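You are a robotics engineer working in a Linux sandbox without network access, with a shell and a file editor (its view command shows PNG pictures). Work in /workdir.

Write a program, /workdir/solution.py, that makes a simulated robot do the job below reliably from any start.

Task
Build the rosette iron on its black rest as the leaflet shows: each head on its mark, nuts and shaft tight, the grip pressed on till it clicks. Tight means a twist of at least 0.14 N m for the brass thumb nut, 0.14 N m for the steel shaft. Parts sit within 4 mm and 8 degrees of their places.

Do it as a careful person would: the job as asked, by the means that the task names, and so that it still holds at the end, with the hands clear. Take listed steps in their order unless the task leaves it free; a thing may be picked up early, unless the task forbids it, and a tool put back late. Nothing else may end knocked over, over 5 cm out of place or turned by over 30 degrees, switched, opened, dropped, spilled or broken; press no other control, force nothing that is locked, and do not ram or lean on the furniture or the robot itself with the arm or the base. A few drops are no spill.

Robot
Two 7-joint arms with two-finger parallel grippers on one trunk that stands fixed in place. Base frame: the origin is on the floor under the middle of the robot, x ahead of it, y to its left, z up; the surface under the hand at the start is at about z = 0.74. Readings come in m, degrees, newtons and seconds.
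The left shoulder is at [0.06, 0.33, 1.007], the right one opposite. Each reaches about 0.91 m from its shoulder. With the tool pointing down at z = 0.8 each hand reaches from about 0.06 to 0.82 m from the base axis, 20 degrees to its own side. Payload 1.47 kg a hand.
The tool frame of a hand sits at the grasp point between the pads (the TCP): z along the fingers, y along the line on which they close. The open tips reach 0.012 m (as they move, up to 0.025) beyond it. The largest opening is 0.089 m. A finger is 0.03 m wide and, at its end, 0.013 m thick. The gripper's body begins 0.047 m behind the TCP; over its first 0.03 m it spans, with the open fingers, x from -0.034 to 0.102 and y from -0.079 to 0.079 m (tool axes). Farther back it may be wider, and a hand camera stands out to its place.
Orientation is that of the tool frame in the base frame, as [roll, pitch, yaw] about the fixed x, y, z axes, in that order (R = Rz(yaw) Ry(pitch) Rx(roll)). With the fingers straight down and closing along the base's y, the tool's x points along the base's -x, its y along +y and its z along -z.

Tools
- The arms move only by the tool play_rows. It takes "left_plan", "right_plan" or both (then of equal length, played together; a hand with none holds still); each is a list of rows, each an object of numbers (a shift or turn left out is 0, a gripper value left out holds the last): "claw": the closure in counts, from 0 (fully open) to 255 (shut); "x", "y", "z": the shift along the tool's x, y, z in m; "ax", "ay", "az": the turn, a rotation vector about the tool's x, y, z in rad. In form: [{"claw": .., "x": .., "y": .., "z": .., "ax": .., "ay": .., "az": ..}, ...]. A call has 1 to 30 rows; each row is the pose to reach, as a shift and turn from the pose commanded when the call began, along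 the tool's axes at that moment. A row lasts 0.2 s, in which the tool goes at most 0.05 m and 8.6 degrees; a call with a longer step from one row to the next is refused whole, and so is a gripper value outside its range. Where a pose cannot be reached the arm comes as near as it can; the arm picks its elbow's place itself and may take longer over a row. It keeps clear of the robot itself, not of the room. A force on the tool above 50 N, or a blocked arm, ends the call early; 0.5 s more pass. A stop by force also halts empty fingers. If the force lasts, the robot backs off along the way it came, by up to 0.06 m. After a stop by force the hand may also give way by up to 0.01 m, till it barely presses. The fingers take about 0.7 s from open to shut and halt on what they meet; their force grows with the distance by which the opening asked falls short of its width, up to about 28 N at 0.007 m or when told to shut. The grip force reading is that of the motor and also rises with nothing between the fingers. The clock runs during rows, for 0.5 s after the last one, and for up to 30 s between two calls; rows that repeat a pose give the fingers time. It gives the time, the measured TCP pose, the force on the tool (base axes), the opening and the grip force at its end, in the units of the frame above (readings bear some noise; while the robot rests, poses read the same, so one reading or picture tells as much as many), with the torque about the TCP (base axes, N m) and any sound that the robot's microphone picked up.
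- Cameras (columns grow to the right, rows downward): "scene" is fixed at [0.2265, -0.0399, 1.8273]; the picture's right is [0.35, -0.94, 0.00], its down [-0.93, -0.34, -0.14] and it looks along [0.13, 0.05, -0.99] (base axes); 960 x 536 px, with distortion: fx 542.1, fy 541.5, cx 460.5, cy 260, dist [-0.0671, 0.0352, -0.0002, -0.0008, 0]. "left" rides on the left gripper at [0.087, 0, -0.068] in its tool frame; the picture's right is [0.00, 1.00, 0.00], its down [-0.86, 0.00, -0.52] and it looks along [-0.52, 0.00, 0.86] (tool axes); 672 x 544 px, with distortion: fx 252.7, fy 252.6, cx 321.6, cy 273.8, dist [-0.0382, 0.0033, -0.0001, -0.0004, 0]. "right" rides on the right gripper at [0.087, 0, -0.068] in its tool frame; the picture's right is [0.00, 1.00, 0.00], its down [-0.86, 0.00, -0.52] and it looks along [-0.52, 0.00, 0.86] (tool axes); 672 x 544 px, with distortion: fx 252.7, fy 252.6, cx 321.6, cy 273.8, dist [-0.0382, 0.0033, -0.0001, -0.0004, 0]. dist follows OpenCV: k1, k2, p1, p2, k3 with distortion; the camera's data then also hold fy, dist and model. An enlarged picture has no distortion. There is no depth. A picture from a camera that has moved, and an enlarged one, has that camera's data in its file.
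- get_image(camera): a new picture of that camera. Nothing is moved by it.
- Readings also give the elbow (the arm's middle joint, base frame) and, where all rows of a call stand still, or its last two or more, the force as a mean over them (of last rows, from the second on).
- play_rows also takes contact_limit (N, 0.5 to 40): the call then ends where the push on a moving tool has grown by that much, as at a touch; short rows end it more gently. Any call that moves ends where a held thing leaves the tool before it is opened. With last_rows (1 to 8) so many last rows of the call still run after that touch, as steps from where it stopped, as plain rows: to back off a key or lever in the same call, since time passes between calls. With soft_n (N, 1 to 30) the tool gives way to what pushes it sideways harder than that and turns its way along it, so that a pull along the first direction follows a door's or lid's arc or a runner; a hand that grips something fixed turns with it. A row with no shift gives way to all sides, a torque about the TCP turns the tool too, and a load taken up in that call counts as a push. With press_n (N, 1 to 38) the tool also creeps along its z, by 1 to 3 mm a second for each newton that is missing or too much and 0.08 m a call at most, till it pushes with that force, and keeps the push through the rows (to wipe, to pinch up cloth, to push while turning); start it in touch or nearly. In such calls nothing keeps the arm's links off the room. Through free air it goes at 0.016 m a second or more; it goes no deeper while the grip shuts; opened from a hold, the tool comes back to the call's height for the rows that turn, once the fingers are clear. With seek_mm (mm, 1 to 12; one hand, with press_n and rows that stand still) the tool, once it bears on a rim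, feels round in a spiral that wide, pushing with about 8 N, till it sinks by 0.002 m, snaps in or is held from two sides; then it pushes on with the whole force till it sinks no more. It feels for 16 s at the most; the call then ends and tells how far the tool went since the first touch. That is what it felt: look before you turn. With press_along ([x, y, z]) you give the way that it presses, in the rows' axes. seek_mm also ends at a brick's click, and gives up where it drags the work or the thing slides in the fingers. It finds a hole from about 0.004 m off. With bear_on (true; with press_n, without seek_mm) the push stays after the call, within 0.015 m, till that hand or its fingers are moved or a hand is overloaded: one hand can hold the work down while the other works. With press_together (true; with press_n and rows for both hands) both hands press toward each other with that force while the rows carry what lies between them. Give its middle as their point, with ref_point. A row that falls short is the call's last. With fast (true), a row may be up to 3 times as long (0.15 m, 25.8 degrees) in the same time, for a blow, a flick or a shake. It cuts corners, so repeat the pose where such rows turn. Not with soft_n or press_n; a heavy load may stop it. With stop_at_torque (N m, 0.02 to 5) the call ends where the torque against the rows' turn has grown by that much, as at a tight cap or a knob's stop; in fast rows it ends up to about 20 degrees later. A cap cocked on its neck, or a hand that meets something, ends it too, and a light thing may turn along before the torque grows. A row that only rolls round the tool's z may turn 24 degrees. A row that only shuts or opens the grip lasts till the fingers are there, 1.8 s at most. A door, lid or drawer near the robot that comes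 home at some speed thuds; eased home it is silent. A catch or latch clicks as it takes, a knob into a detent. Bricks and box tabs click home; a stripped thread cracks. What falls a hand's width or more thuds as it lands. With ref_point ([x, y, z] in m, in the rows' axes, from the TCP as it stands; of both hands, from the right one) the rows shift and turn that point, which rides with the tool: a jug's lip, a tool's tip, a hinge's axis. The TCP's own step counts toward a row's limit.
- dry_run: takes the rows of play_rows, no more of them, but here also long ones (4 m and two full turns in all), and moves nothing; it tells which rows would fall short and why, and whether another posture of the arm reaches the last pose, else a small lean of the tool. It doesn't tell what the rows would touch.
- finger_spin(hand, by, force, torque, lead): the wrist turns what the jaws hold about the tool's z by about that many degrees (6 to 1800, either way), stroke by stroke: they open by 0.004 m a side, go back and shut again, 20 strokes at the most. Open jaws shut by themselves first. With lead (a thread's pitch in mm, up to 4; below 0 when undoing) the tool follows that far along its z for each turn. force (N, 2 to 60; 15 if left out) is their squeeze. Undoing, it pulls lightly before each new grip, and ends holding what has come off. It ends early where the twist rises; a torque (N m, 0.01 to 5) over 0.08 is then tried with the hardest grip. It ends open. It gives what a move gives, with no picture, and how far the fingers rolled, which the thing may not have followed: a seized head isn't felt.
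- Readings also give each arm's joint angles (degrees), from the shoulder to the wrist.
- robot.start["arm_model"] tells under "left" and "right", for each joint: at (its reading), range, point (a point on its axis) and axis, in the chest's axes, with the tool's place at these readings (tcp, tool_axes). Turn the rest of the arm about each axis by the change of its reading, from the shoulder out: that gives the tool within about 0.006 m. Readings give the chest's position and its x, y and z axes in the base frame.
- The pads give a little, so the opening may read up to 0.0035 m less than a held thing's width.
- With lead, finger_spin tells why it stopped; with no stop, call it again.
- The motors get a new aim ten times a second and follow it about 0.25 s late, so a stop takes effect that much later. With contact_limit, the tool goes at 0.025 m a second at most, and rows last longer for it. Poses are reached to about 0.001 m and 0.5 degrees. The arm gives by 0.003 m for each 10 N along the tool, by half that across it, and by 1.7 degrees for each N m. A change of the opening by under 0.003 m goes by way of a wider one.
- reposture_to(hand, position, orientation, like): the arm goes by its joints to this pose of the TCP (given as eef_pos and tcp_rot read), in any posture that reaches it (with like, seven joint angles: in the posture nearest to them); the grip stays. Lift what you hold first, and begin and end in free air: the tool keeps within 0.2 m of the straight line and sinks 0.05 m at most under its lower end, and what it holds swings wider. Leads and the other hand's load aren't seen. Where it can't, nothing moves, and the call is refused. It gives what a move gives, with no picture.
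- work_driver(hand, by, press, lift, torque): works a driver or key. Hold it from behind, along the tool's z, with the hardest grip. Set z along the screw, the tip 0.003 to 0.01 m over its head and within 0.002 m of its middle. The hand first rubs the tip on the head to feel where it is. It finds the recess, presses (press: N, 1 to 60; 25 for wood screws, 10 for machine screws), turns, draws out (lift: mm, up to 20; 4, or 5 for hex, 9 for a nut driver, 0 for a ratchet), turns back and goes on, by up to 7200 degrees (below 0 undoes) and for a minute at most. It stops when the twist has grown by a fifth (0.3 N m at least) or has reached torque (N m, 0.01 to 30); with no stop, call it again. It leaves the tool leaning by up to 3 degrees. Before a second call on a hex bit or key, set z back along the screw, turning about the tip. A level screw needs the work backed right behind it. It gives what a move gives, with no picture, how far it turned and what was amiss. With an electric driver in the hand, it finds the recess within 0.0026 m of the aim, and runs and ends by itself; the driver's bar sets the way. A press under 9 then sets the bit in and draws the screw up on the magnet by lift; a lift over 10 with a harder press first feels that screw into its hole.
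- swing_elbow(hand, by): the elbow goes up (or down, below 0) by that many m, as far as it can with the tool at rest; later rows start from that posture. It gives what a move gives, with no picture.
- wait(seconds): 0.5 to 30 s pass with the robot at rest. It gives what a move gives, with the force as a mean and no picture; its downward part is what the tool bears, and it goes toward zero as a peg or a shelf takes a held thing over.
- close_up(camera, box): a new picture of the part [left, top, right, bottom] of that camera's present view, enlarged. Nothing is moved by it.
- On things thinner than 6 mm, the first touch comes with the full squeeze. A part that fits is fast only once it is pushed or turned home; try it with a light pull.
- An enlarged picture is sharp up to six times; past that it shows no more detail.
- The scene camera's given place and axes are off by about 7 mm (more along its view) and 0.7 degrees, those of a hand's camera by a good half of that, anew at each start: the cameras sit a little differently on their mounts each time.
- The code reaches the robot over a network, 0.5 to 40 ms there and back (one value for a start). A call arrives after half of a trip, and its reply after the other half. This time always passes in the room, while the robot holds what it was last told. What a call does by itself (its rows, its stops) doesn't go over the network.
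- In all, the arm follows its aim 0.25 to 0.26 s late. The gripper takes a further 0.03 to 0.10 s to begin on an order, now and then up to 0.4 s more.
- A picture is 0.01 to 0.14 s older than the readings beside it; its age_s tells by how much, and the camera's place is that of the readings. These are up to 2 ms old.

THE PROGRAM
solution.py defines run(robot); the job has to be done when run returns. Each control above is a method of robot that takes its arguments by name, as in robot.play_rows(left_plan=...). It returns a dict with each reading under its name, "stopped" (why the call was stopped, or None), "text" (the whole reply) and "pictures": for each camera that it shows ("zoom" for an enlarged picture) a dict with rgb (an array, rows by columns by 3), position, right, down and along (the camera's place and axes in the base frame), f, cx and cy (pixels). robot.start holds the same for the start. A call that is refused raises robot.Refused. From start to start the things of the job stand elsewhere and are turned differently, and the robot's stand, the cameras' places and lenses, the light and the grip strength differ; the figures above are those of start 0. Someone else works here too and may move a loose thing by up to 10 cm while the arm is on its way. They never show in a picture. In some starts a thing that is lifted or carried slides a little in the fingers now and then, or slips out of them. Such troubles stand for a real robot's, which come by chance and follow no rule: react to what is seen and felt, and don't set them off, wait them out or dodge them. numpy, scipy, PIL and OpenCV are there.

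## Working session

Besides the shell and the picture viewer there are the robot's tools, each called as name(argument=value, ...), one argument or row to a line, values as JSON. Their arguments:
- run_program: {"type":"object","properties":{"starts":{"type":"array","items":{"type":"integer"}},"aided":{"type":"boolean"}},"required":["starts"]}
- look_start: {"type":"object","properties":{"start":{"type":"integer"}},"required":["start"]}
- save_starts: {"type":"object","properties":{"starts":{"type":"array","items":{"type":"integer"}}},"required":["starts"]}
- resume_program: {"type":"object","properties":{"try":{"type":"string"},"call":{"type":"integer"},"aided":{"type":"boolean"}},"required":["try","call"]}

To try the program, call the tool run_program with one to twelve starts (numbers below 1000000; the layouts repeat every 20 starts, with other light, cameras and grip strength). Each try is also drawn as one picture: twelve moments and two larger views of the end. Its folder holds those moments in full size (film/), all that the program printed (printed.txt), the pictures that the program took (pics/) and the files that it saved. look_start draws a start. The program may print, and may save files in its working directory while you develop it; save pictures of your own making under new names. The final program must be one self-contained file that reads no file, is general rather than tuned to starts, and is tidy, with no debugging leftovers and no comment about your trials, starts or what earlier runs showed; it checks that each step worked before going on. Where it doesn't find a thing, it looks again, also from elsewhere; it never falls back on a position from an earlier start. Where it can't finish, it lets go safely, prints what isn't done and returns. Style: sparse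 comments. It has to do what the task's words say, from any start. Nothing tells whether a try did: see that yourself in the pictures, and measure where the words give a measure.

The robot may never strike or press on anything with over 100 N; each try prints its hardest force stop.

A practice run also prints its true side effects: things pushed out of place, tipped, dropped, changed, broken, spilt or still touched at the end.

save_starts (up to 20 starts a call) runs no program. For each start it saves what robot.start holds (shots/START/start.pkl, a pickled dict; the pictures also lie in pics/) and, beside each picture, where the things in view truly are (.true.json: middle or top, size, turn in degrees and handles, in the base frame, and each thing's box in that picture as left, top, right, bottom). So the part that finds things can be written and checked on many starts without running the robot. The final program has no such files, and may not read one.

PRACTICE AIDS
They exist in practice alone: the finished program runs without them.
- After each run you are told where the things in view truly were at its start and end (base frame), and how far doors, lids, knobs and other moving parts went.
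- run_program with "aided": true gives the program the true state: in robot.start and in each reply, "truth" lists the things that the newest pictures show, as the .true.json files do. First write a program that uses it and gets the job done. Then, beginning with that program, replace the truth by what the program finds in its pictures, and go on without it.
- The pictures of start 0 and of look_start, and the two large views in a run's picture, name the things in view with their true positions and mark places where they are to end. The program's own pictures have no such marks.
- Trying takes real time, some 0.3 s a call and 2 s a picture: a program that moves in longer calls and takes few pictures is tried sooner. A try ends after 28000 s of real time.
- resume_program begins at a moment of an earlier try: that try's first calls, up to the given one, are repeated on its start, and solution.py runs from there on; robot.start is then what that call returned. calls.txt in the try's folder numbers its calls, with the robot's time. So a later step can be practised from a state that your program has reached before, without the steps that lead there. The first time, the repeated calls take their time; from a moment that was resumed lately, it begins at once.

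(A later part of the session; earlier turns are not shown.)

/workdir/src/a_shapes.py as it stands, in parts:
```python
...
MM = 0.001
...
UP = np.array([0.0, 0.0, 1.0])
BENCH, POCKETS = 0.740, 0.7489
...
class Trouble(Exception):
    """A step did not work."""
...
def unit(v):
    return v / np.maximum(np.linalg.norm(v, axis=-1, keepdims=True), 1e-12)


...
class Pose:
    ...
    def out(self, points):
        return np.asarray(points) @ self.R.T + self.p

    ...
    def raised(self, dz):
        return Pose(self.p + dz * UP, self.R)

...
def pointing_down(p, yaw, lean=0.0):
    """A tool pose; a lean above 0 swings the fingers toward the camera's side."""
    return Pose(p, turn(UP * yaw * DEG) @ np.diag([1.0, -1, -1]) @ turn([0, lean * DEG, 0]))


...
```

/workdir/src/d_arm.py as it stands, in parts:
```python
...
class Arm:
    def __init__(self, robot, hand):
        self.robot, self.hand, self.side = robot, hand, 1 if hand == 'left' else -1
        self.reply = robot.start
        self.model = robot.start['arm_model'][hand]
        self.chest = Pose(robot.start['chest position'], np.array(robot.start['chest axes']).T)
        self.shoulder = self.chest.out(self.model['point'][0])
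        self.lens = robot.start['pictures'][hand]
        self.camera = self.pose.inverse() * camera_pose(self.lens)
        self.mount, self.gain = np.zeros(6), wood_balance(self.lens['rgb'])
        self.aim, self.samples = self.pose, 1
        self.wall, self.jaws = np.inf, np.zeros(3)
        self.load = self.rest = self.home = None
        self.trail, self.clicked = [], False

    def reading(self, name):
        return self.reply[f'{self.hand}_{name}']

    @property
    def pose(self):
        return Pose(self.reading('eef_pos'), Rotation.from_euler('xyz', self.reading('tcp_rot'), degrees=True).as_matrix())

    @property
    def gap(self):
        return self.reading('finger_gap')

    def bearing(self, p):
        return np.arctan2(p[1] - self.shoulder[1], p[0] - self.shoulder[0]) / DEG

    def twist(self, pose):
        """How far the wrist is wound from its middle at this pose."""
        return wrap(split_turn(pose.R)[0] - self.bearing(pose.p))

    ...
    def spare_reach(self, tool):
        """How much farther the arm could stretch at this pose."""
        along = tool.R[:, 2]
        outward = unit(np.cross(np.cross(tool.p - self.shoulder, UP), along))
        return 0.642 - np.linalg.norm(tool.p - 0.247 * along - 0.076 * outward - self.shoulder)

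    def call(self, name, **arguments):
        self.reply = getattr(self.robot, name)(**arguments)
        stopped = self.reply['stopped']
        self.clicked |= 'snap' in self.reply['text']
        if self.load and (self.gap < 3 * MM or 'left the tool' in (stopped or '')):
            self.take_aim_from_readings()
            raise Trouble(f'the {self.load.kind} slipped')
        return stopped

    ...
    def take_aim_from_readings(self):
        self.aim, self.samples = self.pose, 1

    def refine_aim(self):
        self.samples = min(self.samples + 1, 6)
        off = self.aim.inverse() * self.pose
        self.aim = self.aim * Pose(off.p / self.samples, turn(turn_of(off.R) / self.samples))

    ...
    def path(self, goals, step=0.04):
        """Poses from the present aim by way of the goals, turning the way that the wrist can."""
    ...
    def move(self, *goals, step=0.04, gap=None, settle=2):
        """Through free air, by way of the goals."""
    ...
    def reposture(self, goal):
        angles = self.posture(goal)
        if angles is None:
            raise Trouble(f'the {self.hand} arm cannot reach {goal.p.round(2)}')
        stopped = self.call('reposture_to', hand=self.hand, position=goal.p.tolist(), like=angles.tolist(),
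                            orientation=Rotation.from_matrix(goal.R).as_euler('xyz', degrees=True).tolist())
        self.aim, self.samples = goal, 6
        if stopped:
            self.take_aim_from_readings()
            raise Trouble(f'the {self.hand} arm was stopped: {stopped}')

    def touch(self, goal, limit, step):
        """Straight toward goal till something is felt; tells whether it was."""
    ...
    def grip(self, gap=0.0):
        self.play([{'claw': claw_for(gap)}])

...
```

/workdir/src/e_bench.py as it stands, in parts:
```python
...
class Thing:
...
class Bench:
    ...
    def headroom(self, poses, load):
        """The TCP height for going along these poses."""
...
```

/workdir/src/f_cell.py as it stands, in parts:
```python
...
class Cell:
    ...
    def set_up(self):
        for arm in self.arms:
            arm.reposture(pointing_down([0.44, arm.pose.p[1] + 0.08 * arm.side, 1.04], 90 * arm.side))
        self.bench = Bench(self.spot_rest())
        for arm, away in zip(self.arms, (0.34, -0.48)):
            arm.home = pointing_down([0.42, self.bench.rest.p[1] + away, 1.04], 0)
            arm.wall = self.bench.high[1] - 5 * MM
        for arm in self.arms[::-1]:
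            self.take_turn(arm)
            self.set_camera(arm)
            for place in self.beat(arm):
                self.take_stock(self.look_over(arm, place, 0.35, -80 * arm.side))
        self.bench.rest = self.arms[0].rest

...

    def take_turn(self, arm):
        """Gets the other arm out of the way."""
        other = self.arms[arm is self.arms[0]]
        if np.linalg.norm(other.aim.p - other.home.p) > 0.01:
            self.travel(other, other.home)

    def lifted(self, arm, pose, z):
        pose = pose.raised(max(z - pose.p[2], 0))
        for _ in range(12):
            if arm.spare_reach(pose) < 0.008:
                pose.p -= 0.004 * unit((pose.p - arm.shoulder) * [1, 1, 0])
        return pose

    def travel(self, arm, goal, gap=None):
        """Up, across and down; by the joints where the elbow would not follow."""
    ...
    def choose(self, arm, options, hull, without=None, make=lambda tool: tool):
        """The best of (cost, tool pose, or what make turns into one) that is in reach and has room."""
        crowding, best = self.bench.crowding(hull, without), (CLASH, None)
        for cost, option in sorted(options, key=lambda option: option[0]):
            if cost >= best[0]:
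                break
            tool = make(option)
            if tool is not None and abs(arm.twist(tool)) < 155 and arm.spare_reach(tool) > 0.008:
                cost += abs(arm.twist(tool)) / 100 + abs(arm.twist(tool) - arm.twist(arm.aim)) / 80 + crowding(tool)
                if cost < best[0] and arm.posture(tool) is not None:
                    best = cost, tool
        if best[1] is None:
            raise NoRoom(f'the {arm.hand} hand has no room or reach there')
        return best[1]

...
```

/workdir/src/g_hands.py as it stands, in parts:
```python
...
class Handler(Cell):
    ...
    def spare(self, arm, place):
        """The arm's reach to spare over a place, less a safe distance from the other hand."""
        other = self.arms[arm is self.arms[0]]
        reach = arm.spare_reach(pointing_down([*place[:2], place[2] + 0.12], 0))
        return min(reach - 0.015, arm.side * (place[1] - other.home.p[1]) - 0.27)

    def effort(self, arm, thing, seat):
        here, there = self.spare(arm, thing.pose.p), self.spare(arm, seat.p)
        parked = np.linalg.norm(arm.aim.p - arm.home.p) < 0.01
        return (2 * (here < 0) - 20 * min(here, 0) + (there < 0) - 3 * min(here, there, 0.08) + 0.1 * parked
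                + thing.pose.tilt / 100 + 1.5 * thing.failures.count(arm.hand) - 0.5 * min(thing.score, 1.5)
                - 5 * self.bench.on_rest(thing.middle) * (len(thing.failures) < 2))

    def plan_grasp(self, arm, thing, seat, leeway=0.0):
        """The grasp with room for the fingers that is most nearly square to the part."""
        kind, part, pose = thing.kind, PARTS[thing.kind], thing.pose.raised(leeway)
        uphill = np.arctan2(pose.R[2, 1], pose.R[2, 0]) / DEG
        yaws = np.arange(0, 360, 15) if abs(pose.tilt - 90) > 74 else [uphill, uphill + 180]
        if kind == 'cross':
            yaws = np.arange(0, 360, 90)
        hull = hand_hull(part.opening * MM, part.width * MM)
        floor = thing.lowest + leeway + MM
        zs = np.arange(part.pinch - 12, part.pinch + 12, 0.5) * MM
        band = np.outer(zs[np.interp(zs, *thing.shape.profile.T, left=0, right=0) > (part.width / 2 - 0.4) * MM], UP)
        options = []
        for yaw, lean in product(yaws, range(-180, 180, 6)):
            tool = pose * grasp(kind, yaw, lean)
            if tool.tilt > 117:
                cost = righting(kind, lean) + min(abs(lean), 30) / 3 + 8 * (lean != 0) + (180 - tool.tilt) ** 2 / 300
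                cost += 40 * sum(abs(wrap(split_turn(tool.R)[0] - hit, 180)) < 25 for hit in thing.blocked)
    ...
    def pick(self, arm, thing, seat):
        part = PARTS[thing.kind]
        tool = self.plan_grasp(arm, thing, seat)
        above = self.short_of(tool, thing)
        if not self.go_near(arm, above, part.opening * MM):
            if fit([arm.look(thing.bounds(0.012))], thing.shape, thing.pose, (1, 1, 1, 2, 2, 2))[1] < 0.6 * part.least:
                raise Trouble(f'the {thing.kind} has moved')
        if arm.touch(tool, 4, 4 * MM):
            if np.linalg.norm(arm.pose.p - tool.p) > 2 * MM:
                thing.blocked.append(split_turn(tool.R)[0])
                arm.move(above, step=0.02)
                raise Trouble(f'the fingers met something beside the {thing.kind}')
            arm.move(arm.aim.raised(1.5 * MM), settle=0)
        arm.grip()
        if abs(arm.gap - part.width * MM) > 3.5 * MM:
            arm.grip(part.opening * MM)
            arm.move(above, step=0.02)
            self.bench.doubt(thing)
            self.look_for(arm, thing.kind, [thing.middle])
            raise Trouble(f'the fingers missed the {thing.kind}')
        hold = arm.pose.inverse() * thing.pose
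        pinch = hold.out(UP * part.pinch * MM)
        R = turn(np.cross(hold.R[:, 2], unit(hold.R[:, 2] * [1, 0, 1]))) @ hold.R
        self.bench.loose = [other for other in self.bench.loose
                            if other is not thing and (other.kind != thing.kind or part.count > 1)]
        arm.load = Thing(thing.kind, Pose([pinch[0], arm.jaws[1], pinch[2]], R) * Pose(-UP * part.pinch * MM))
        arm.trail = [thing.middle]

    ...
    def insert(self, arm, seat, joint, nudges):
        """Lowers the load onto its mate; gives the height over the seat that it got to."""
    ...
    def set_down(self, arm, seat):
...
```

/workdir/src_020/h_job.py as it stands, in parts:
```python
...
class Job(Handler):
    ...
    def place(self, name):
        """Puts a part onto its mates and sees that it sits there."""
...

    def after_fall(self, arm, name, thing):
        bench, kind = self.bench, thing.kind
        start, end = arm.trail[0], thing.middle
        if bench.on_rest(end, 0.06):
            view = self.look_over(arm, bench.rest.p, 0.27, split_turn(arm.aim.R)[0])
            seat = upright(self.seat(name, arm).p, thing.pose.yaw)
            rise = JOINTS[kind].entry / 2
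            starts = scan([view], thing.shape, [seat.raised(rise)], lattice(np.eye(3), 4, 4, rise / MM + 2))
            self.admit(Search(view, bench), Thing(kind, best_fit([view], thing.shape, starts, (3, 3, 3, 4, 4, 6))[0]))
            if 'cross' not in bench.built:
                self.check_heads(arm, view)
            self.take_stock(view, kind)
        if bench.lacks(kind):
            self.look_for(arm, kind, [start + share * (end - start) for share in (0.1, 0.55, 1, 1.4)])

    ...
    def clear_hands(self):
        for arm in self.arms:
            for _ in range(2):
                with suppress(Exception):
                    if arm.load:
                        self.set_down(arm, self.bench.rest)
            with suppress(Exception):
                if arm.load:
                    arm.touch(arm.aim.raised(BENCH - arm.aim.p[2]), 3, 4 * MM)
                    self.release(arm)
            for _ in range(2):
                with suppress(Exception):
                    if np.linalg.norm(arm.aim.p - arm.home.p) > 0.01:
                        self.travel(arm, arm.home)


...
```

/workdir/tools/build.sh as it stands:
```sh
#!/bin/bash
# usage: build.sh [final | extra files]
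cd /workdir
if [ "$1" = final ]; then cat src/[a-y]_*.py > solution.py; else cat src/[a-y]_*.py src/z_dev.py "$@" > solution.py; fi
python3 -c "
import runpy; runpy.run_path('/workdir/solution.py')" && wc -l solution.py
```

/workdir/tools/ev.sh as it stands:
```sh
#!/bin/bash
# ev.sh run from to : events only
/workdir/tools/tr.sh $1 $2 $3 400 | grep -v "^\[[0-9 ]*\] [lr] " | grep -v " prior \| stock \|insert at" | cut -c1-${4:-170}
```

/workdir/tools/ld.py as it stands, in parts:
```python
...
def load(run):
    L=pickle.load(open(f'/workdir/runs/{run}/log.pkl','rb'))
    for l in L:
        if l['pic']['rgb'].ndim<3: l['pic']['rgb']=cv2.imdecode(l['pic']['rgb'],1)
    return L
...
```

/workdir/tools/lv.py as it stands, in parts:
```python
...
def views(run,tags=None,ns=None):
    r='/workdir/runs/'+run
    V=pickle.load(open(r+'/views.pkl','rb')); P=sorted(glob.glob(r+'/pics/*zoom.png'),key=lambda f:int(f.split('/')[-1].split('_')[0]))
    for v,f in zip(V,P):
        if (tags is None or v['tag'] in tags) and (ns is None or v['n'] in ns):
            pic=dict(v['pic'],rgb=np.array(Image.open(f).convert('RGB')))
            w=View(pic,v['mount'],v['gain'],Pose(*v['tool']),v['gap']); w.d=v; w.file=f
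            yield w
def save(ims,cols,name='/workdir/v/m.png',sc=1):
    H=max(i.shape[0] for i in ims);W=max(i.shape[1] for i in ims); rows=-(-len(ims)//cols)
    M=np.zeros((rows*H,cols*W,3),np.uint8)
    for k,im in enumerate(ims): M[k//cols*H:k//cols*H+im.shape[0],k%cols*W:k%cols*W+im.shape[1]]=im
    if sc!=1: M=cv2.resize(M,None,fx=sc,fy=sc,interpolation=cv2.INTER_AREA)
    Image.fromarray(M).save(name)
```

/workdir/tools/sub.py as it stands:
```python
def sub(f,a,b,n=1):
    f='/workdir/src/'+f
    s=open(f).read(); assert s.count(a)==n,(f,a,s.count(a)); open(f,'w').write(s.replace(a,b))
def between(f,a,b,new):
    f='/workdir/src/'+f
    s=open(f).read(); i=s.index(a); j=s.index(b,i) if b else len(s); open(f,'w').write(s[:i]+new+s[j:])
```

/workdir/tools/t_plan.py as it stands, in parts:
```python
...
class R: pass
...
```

```bash
cd /workdir; python3 - <<'E'
import sys; sys.path.insert(0,'tools')
from sub import *
sub('d_arm.py',"self.trail, self.clicked = [], False","self.source, self.clicked, self.balked = None, False, False")
sub('g_hands.py',"arm.trail = [thing.middle]","arm.source = thing.middle")
sub('h_job.py',"start, end = arm.trail[0], thing.middle","start, end = arm.source, thing.middle")
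sub('d_arm.py',"""        self.reply = getattr(self.robot, name)(**arguments)
""","""        try:
            self.reply = getattr(self.robot, name)(**arguments)
        except self.robot.Refused as refusal:
            raise self.balk(f'was refused a move: {refusal}') from refusal
""")
sub('d_arm.py',"""    def refine_aim(self):""","""    def balk(self, why):
        self.take_aim_from_readings()
        self.balked = True
        return Trouble(f'the {self.hand} arm {why}')

    def refine_aim(self):""")
sub('d_arm.py',"""                self.take_aim_from_readings()
                raise Trouble(f'the {self.hand} arm did not get through: {stopped or "it fell short"}')
""","""                raise self.balk(f'did not get through: {stopped or "it fell short"}')
""")
sub('d_arm.py',"""            self.take_aim_from_readings()
            raise Trouble(f'the {self.hand} arm fell short')
""","""            raise self.balk('fell short')
""")
sub('d_arm.py',"""            raise Trouble(f'the {self.hand} arm cannot reach {goal.p.round(2)}')
""","""            raise self.balk(f'cannot reach {goal.p.round(2)}')
""")
sub('d_arm.py',"""            self.take_aim_from_readings()
            raise Trouble(f'the {self.hand} arm was stopped: {stopped}')
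""","""            raise self.balk(f'was stopped: {stopped}')
""")
sub('d_arm.py',"""    @property
    def gap(self):""","""    @property
    def parked(self):
        return np.linalg.norm(self.aim.p - self.home.p) < 0.01

    @property
    def gap(self):""")
between('f_cell.py',"    def take_turn(self, arm):","    def lifted(",'''    def other(self, arm):
        return self.arms[arm is self.arms[0]]

    def park(self, arm):
        if not arm.parked:
            self.travel(arm, arm.home)

    def take_turn(self, arm):
        self.park(self.other(arm))

    def leeway(self, arm, points):
        """How far these points keep to the arm's side of the other hand's home."""
        return (arm.side * (np.atleast_2d(points)[:, 1] - self.other(arm).home.p[1])).min()

    def free_arm(self, arm):
        """Gives an arm that could not go on more room, and brings it home by whatever way is open."""
        other = self.other(arm)
        if other.parked:
            with suppress(Trouble):
                other.move(Pose(other.home.p + [-0.04, 0.03 * other.side, 0.12], other.home.R))
        for way in (UP, -arm.aim.R[:, 2], unit(arm.home.p - arm.aim.p), UP):
            if arm.aim.p[2] < BENCH + 0.26:
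                arm.touch(Pose(arm.aim.p + 0.08 * way, arm.aim.R), 6, 4 * MM)
                arm.take_aim_from_readings()
        if arm.aim.p[2] > BENCH + 0.22:
            arm.reposture(arm.home)
        self.park(arm)
        arm.balked = other.balked = False

''')
sub('f_cell.py',"""            if tool is not None and abs(arm.twist(tool)) < 155 and arm.spare_reach(tool) > 0.008:
""","""            if (tool is not None and abs(arm.twist(tool)) < 155 and arm.spare_reach(tool) > 0.008
                    and self.leeway(arm, tool.out([[0, 0, 0], [0, 0, -0.3]])) > 0.23):
""")
sub('g_hands.py',"""        other = self.arms[arm is self.arms[0]]
        reach = arm.spare_reach(pointing_down([*place[:2], place[2] + 0.12], 0))
        return min(reach - 0.015, arm.side * (place[1] - other.home.p[1]) - 0.27)
""","""        reach = arm.spare_reach(pointing_down([*place[:2], place[2] + 0.12], 0))
        return min(reach - 0.015, self.leeway(arm, place) - 0.27)
""")
sub('g_hands.py',"""        parked = np.linalg.norm(arm.aim.p - arm.home.p) < 0.01
""","")
sub('g_hands.py',"0.1 * parked","0.1 * arm.parked")
sub('g_hands.py',"""    def plan_grasp(self, arm, thing, seat, leeway=0.0):""","""    def plan_grasp(self, arm, thing, seat, slack=0.0):""")
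sub('g_hands.py',"thing.pose.raised(leeway)","thing.pose.raised(slack)")
sub('g_hands.py',"thing.lowest + leeway + MM","thing.lowest + slack + MM")
sub('h_job.py',"""        for arm in self.arms:
            if arm.load:
                load, arm.load = arm.load, None
""","""        for arm in self.arms:
            if arm.balked:
                self.free_arm(arm)
            if arm.load:
                load, arm.load = arm.load, None
""")
sub('h_job.py',"""                with suppress(Exception):
                    if np.linalg.norm(arm.aim.p - arm.home.p) > 0.01:
                        self.travel(arm, arm.home)
""","""                with suppress(Exception):
                    if arm.balked:
                        self.free_arm(arm)
                    self.park(arm)
""")
E
grep -rn "trail" src exp tools --include=*.py | head; tools/build.sh; timeout 500 python3 tools/t_plan.py
```

```text
2101 solution.py
0 12 6.8s []
1 12 6.7s ['nut[ 0.796 -0.11 ] r lean 12 hold [ 2.753  0.    30.195] there 0.03']
2 12 5.3s []
3 12 5.2s []
4 12 5.0s []
5 12 6.3s ['flower[0.363 0.538] l lean 12 hold [ 6.653  0.    44.478] there 0.21']
6 12 5.4s []
7 12 5.6s []
8 12 5.0s []
9 12 6.7s []
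10 12 10.0s []
11 12 8.2s []
12 12 8.2s []
13 12 14.0s ['nut[ 0.267 -0.296] r lean 6 hold [ 0.627  0.    27.894] there 0.07']
14 12 6.6s []
15 12 6.0s []
16 12 5.1s []
17 12 5.3s []
18 12 5.6s []
19 12 7.5s ['nut[0.565 0.07 ] l lean 12 hold [ 1.247 -0.    29.395] there 0.21']
```

```bash
cd /workdir; python3 - <<'E'
import sys; sys.path.insert(0,'tools')
from sub import *
sub('f_cell.py',"""        if arm.aim.p[2] > BENCH + 0.22:
            arm.reposture(arm.home)
        self.park(arm)
        arm.balked = other.balked = False
""","""        try:
            self.park(arm)
        except Trouble:
            if arm.aim.p[2] < self.bench.headroom([arm.aim], arm.load) + 0.04:
                raise
            arm.reposture(arm.home)
        arm.balked = other.balked = False
""")
between('h_job.py',"""        for arm in self.arms:
            if arm.balked:
                self.free_arm(arm)
            if arm.load:
                load,""","    def after_fall(","""        for arm in self.arms:
            load, arm.load, where = arm.load, None, arm.pose
            if load:
                arm.grip()
                arm.load = load if arm.gap > 3 * MM else None
            if arm.balked:
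                self.free_arm(arm)
            if arm.load:
                self.set_down(arm, self.bench.rest)
            elif load:
                self.after_fall(arm, name, Thing(load.kind, where * load.pose))

""")
E
ls exp; cat exp/drops.py; cat exp/slip.py; tools/tr.sh 022_start71 275 292 260; tools/tr.sh 022_start77 143 153 260;  tools/tr.sh 022_start77 345 353 260
```

```text
base.py
curve.py
drops.py
e1.py
e2.py
e3.py
e4.py
e5.py
e6.py
e7.py
e8.py
lift.py
shaft.py
slip.py
x1.py
x2.py

# experiment: drop parts again and again and get them back
def let_fall(self, arm, seat, rng):
    goal = (self.placing(arm, seat) * arm.load.pose.inverse()).raised(0.05)
    z = self.bench.headroom([arm.aim, *arm.path([goal])], arm.load)
    way = [self.lifted(arm, pose, z) for pose in (arm.aim, goal)]
    rows = [arm.row(p) for p in (arm.path(way) + [way[-1]] * 9)[:9]]
    k = int(rng.choice([2, 3, 3, 4, 4, 5]))
    rows = rows[:k + 3]
    rows[k]['claw'] = claw_for(arm.gap + 0.014); rows[k + 2]['claw'] = 255
    say('DROP', arm.load.kind, 'row', k)
    load, arm.load = arm.load, None
    arm.play(rows); arm.play([{'claw': 255}])
    arm.load = load; arm.take_aim_from_readings()
def cycle(self, name, count, rng):
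    kind = kind_of_part(name)
    for i in range(count + 1):
        t0, n0 = Dev.t, Dev.n
        for attempt in range(7):
            try:
                self.recover(name)
                seat = self.seat(name, self.arms[0]) if kind not in ('guard', 'grip') else self.seat('shaft', self.arms[0])
                if i == count and kind in HEADS + ('cross',):
                    self.place(name)
                else:
                    arm = self.fetch(kind, seat)
                    if i == count: self.set_down(arm, seat)
                    else: let_fall(self, arm, seat, rng)
                say('GOT', kind, i, 'attempts', attempt + 1, f't {Dev.t - t0:.0f} calls {Dev.n - n0}')
                break
            except Exception as e:
                print(f'{kind}: {e}')
                if isinstance(e, Lost): say('GAVEUP lost', kind); return
        else:
            say('GAVEUP', kind); return
def build(self):
    rng = np.random.default_rng(int(abs(self.robot.start['right_eef_pos'][0]) * 1e4 + abs(self.robot.start['left_eef_pos'][1]) * 1e8))
    drops = rng.permutation([1, 1, 1, 0])
    for kind, n in zip(HEADS, drops): cycle(self, kind, n, rng)
    if len(self.bench.built) < 4: return ['x']
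    cycle(self, 'cross', 1, rng)
    if len(self.bench.built) < 5: return ['x']
    for name, n in (('shaft', 3), ('star nut', 2), ('grip', 2), ('flower nut', 2), ('guard', 2), ('wheel nut', 2)):
        cycle(self, name, n, rng)
    return []
Job.build = build
hook(Handler, 'push', lambda r, s, arm, thing, a, b: say('  PUSHED', thing.kind, np.round(thing.middle * 1e3), np.round((b.p - a.p) * 1e3), 'lean', round(180 - a.tilt)))
hook(Handler, 'make_room', None, lambda s, arm, thing, seat: say('  MAKEROOM', thing.kind))

# experiment: let go of the load on the way now and then
SLIP = dict(p=0.3, rng=None, last=None, kinds=None, most=6, n=0)
_play = Arm.play
def play(self, rows, **options):
    if SLIP['rng'] is None: SLIP['rng'] = np.random.default_rng(int(abs(self.robot.start['right_eef_pos'][0]) * 1e4 + abs(self.robot.start['left_eef_pos'][1]) * 1e8))
    rng = SLIP['rng']
    if self.load is not None and self.load is not SLIP['last'] and not options and len(rows) > 5:
        SLIP['last'] = self.load; kind = self.load.kind
        first = kind not in SLIP.setdefault('seen', set())
        p = {'nut': 0.25, 'shaft': 0.7, 'grip': 0.7, 'guard': 0.5, 'cross': 0.4}.get(kind, 0.25) if first else 0.06
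        if rng.random() < p and SLIP['n'] < SLIP['most']:
            SLIP['seen'].add(kind); SLIP['n'] += 1
            k = int(rng.integers(1, max(2, min(len(rows) - 3, 7))))
            rows = [dict(r) for r in rows[:k + 3]]
            rows[k]['claw'] = claw_for(self.gap + 0.014); rows[k + 2]['claw'] = 255
            say('DROP', kind, 'row', k)
            load, self.load = self.load, None
            _play(self, rows); _play(self, [{'claw': 255}])
            self.load = load; self.take_aim_from_readings()
            raise Trouble(f'the {kind} slipped (made)')
    return _play(self, rows, **options)
Arm.play = play
[275 464] r 3 [ 520. -290.9 952. ] [-179.6, -0.1, 60.0] F [0.8, -0.8, -0.1] Mz -0.03 gap 0.0334 q [-44, -1, 48, 120, 1, 61, -56] 
[276 464] stock None 0 nut 0.541 -0.256 t0 2.00, guard 0.689 -0.369 t1 1.52, grip 0.407 -0.384 t2 1.30, shaft 0.517 -0.293 t0 1.77, nut 0.382 -0.487 t0 2.00, nut 0.485 -0.198 t0 2.00
[277 468] r 6 [ 544.6 -252.3 818.3] [180.0, 0.1, 59.9] F [-0.4, 0.5, 0.3] Mz 0.02 gap 0.0364 q [-35, 23, 46, 122, -24, 44, -34] 
[278 470] r 3 [ 544.6 -252.4 818.4] [180.0, 0.1, 59.9] F [0.8, -0.4, 0.3] Mz 0.0 gap 0.0364 q [-35, 23, 46, 122, -24, 44, -34] 
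[279 471] r 3 [ 544.2 -249.5 813.9] [180.0, 0.1, 60.0] F [0.5, 0.4, -0.2] Mz 0.0 gap 0.0364 q [-34, 24, 45, 122, -24, 44, -33] 
[280 471] measure nut [ 541.3 -255.4 747.7] yaw 60.0 tilt 0.0 score 0.61 ERR [ 0.3 -0.4 -0.3] tyaw -0.0 ttilt 0
[281 479] r 3 [ 544.3 -249.7 815.1] [180.0, 0.1, 60.0] F [0.7, -0.1, -0.6] Mz -0.02 gap 0.0364 q [-34, 24, 45, 122, -24, 44, -33] 
[282 480] r 11 {'cl': 4} [ 543.5 -248.6 802.3] [-179.9, 0.1, 59.9] F [-1.2, -0.6, 1.0] Mz 0.03 gap 0.0364 q [-33, 25, 44, 122, -26, 42, -32] stop 5 : TOUCH got
[283 482] r 3 [ 542.9 -247.3 814.8] [180.0, 0.1, 60.0] F [0.5, 0.2, 1.2] Mz -0.03 gap 0.0364 q [-34, 23, 45, 122, -24, 44, -33] 
[284 483] r 3 [ 542.9 -247.3 814.8] [180.0, 0.1, 60.0] F [-0.5, 0.0, 0.4] Mz -0.04 gap 0.0364 q [-34, 23, 45, 122, -24, 44, -33] 
[285 484] r 3 [ 544.5 -249.5 815.7] [180.0, 0.1, 60.0] F [0.8, 0.4, 0.0] Mz 0.0 gap 0.0364 q [-34, 23, 45, 122, -24, 44, -33] 
[285 484] TROUBLE a nut on the star head: the fingers met something beside the nut
[285 484] STEP place star nut
[286 486] r 7 [ 461.4 -230.5 951.7] [-179.8, -0.2, 60.0] F [0.9, -1.2, 0.4] Mz -0.01 gap 0.0364 q [-40, -16, 50, 130, 14, 61, -58] 
[287 488] r 3 [ 461.4 -230.5 951.5] [-179.7, -0.2, 60.0] F [-0.3, 0.4, -0.2] Mz -0.01 gap 0.0364 q [-40, -16, 50, 130, 14, 61, -58] 
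[288 489] r 3 [ 465.9 -233.2 952.6] [179.9, -0.2, 59.9] F [-0.7, 0.8, 0.9] Mz -0.01 gap 0.0364 q [-40, -15, 51, 129, 13, 61, -57] 
[289 489] stock None 0 nut 0.541 -0.255 t0 2.00, guard 0.689 -0.369 t1 1.52, grip 0.407 -0.384 t2 1.30, shaft 0.517 -0.293 t0 1.77, nut 0.382 -0.487 t0 2.00, nut 0.485 -0.199 t0 2.00
[290 492] r 6 [ 488.2 -199.6 816.9] [179.7, 0.3, 60.0] F [0.3, 0.5, 0.1] Mz -0.01 gap 0.0364 q [-37, 16, 54, 132, -22, 40, -27] 
[291 493] r 3 [ 488.2 -199.6 816.9] [179.7, 0.3, 60.0] F [-0.1, 0.1, 0.3] Mz -0.03 gap 0.0364 q [-37, 16, 54, 132, -22, 40, -27] 
[292 494] r 3 [ 486.1 -198.5 814.3] [180.0, -0.1, 60.0] F [0.2, 0.0, 0.3] Mz -0.06 gap 0.0364 q [-37, 17, 54, 132, -21, 39, -27] 
[143 251] r 10 [ 594.8 -221.5 952.6] [-179.8, -0.1, 60.1] F [-0.3, 0.1, -0.3] Mz 0.03 gap 0.0323 q [-10, 16, 24, 100, -7, 65, -44] 
[144 253] r 3 [ 594.7 -221.2 952.6] [-179.8, -0.1, 60.2] F [0.3, -0.7, -0.1] Mz 0.02 gap 0.0323 q [-10, 16, 24, 100, -7, 65, -44] 
[145 253] stock None 0 nut 0.612 -0.184 t0 2.00, nut 0.346 -0.200 t0 2.00, guard 0.644 -0.360 t8 1.75, shaft 0.585 -0.242 t0 1.35, nut 0.411 -0.301 t0 2.00, nut 0.456 -0.427 t0 2.00, grip 0.337 0.052 t1 1.19
[146 256] r 6 [ 612.3 -185.2 816.6] [180.0, 0.2, 60.0] F [0.5, 0.0, 0.0] Mz 0.03 gap 0.0366 q [-4, 31, 21, 102, -15, 49, -36] 
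[147 256] measure nut [ 612.7 -183.4 748.4] yaw -0.1 tilt 0.0 score 0.61 ERR [-0.3 0.6 0.4] tyaw -0.0 ttilt 0
[148 263] r 3 [ 612.4 -184.2 815.6] [180.0, 0.3, 60.0] F [-0.2, 0.5, -1.1] Mz -0.03 gap 0.0366 q [-4, 32, 21, 102, -15, 49, -36] 
[149 264] r 10 {'cl': 4} [ 613.1 -182.9 802.2] [-179.9, 0.3, 60.0] F [-0.9, -0.5, 0.7] Mz 0.01 gap 0.0366 q [-3, 33, 21, 102, -15, 48, -35] stop 5 : TOUCH got
[150 266] r 3 [ 611.6 -183.1 815.5] [180.0, 0.3, 60.0] F [0.2, 0.3, -0.5] Mz -0.01 gap 0.0366 q [-4, 31, 21, 102, -15, 49, -35] 
[150 266] TROUBLE a nut on the flower head: the fingers met something beside the nut
[150 266] STEP place flower nut
[151 269] r 12 [ 382.6 -329.9 947.6] [-180.0, 0.1, 45.1] F [-0.5, -0.1, -0.1] Mz -0.02 gap 0.0366 q [-15, -29, 13, 146, 7, 62, -51] 
[152 271] r 3 [ 382.9 -329.8 947.6] [-180.0, 0.1, 45.1] F [-0.9, 0.1, 0.6] Mz 0.0 gap 0.0366 q [-15, -29, 13, 146, 7, 62, -51] 
[153 272] r 3 [ 381.7 -331. 954.4] [179.9, 0.1, 45.1] F [-0.7, 0.3, -0.4] Mz 0.02 gap 0.0366 q [-15, -29, 13, 146, 7, 63, -52] 
[345 693] r 19 [ 612.2 -224.2 956.8] [-180.0, -0.2, 89.7] F [-0.7, -0.4, -0.2] Mz 0.02 gap 0.0307 q [9, 18, 2, 95, 0, 66, -78] 
[346 693] stock None 0 nut 0.613 -0.183 t0 2.00, guard 0.644 -0.360 t8 1.75, shaft 0.585 -0.242 t0 1.70, grip 0.337 0.052 t1 1.19
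[347 696] r 6 [ 613.2 -183.9 815.3] [-180.0, 0.2, 90.0] F [0.0, -0.6, -0.5] Mz 0.02 gap 0.0356 q [12, 30, 4, 103, -3, 48, -74] 
[348 696] measure nut [ 612.7 -183.3 748.3] yaw 120.4 tilt 0.0 score 0.60 ERR [-0.3 0.7 0.3] tyaw -0.0 ttilt 0
[349 704] r 3 [ 612.8 -183.8 815.4] [-180.0, 0.2, 90.5] F [-0.4, 0.3, -0.4] Mz 0.04 gap 0.0356 q [12, 30, 4, 103, -3, 48, -74] 
[350 705] r 10 {'cl': 4} [ 612.3 -183.5 802.3] [-180.0, 0.2, 90.5] F [0.2, -0.4, 1.1] Mz 0.0 gap 0.0356 q [12, 31, 4, 103, -3, 46, -74] stop 5 : TOUCH got
[351 706] r 3 [ 612.8 -184.7 815. ] [-180.0, 0.2, 90.5] F [-0.4, 0.3, -0.7] Mz 0.02 gap 0.0356 q [12, 30, 4, 103, -3, 48, -74] 
[351 706] TROUBLE a nut on the heart head: the fingers met something beside the nut
[351 706] STEP place heart nut
[352 712] r 12 [ 575.8 -204.7 956.4] [179.9, -0.2, 30.6] F [-0.6, 1.5, -0.3] Mz 0.0 gap 0.0356 q [16, 12, -3, 104, 1, 64, -17] 
[353 712] stock None 0 nut 0.613 -0.184 t0 2.00, guard 0.644 -0.360 t8 1.75, shaft 0.585 -0.242 t0 1.68, grip 0.337 0.052 t1 1.19
```

```bash
cd /workdir; tools/build.sh; cat tools/lv.py; python3 - <<'E'
import sys; sys.path.insert(0,'/workdir/tools')
from lv import *
ims=[]
for run,ns in (('022_start77',[346,348]),('022_start71',[276,280])):
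    for v in views(run,None,ns): ims.append(v.picture['rgb'])
save(ims,2)
E
tools/ev.sh 022_start77 351 365
```

```text
2104 solution.py
import sys; sys.path.insert(0,'/workdir/tools')
from dv import *
import pickle,glob
from PIL import Image
def views(run,tags=None,ns=None):
    r='/workdir/runs/'+run
    V=pickle.load(open(r+'/views.pkl','rb')); P=sorted(glob.glob(r+'/pics/*zoom.png'),key=lambda f:int(f.split('/')[-1].split('_')[0]))
    for v,f in zip(V,P):
        if (tags is None or v['tag'] in tags) and (ns is None or v['n'] in ns):
            pic=dict(v['pic'],rgb=np.array(Image.open(f).convert('RGB')))
            w=View(pic,v['mount'],v['gain'],Pose(*v['tool']),v['gap']); w.d=v; w.file=f
            yield w
def save(ims,cols,name='/workdir/v/m.png',sc=1):
    H=max(i.shape[0] for i in ims);W=max(i.shape[1] for i in ims); rows=-(-len(ims)//cols)
    M=np.zeros((rows*H,cols*W,3),np.uint8)
    for k,im in enumerate(ims): M[k//cols*H:k//cols*H+im.shape[0],k%cols*W:k%cols*W+im.shape[1]]=im
    if sc!=1: M=cv2.resize(M,None,fx=sc,fy=sc,interpolation=cv2.INTER_AREA)
    Image.fromarray(M).save(name)
[351 706] TROUBLE a nut on the heart head: the fingers met something beside the nut
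[351 706] STEP place heart nut
[355 716] measure nut [ 612.5 -183.8 748.1] yaw -0.0 tilt 0.0 score 0.60 ERR [-0.5 0.2 0.1] tyaw -0.0 ttilt 0
[358 730] picked right nut [-4.9 0.5 28.7] yaw 30.1 tilt 173.9 lean 6
[361 735] hold nut [-3.5 0.6 29.1] yaw 29.9 tilt 174.0 score 1.91 ERR [-0.5 -0. -0.3] tyaw -0.0 ttilt 0
[361 735] locate heart True [408.8 -50.8 748.6] yaw 0.3 tilt 0.1 score 0.40 ERR [ 3.8 0.2 -0.4] tyaw -0.3 ttilt 0
[363 742] inserted nut 5.7
[365 744] released nut [410.1 -50.9 804.6] yaw 15.2 tilt 0.0 lean 6
```

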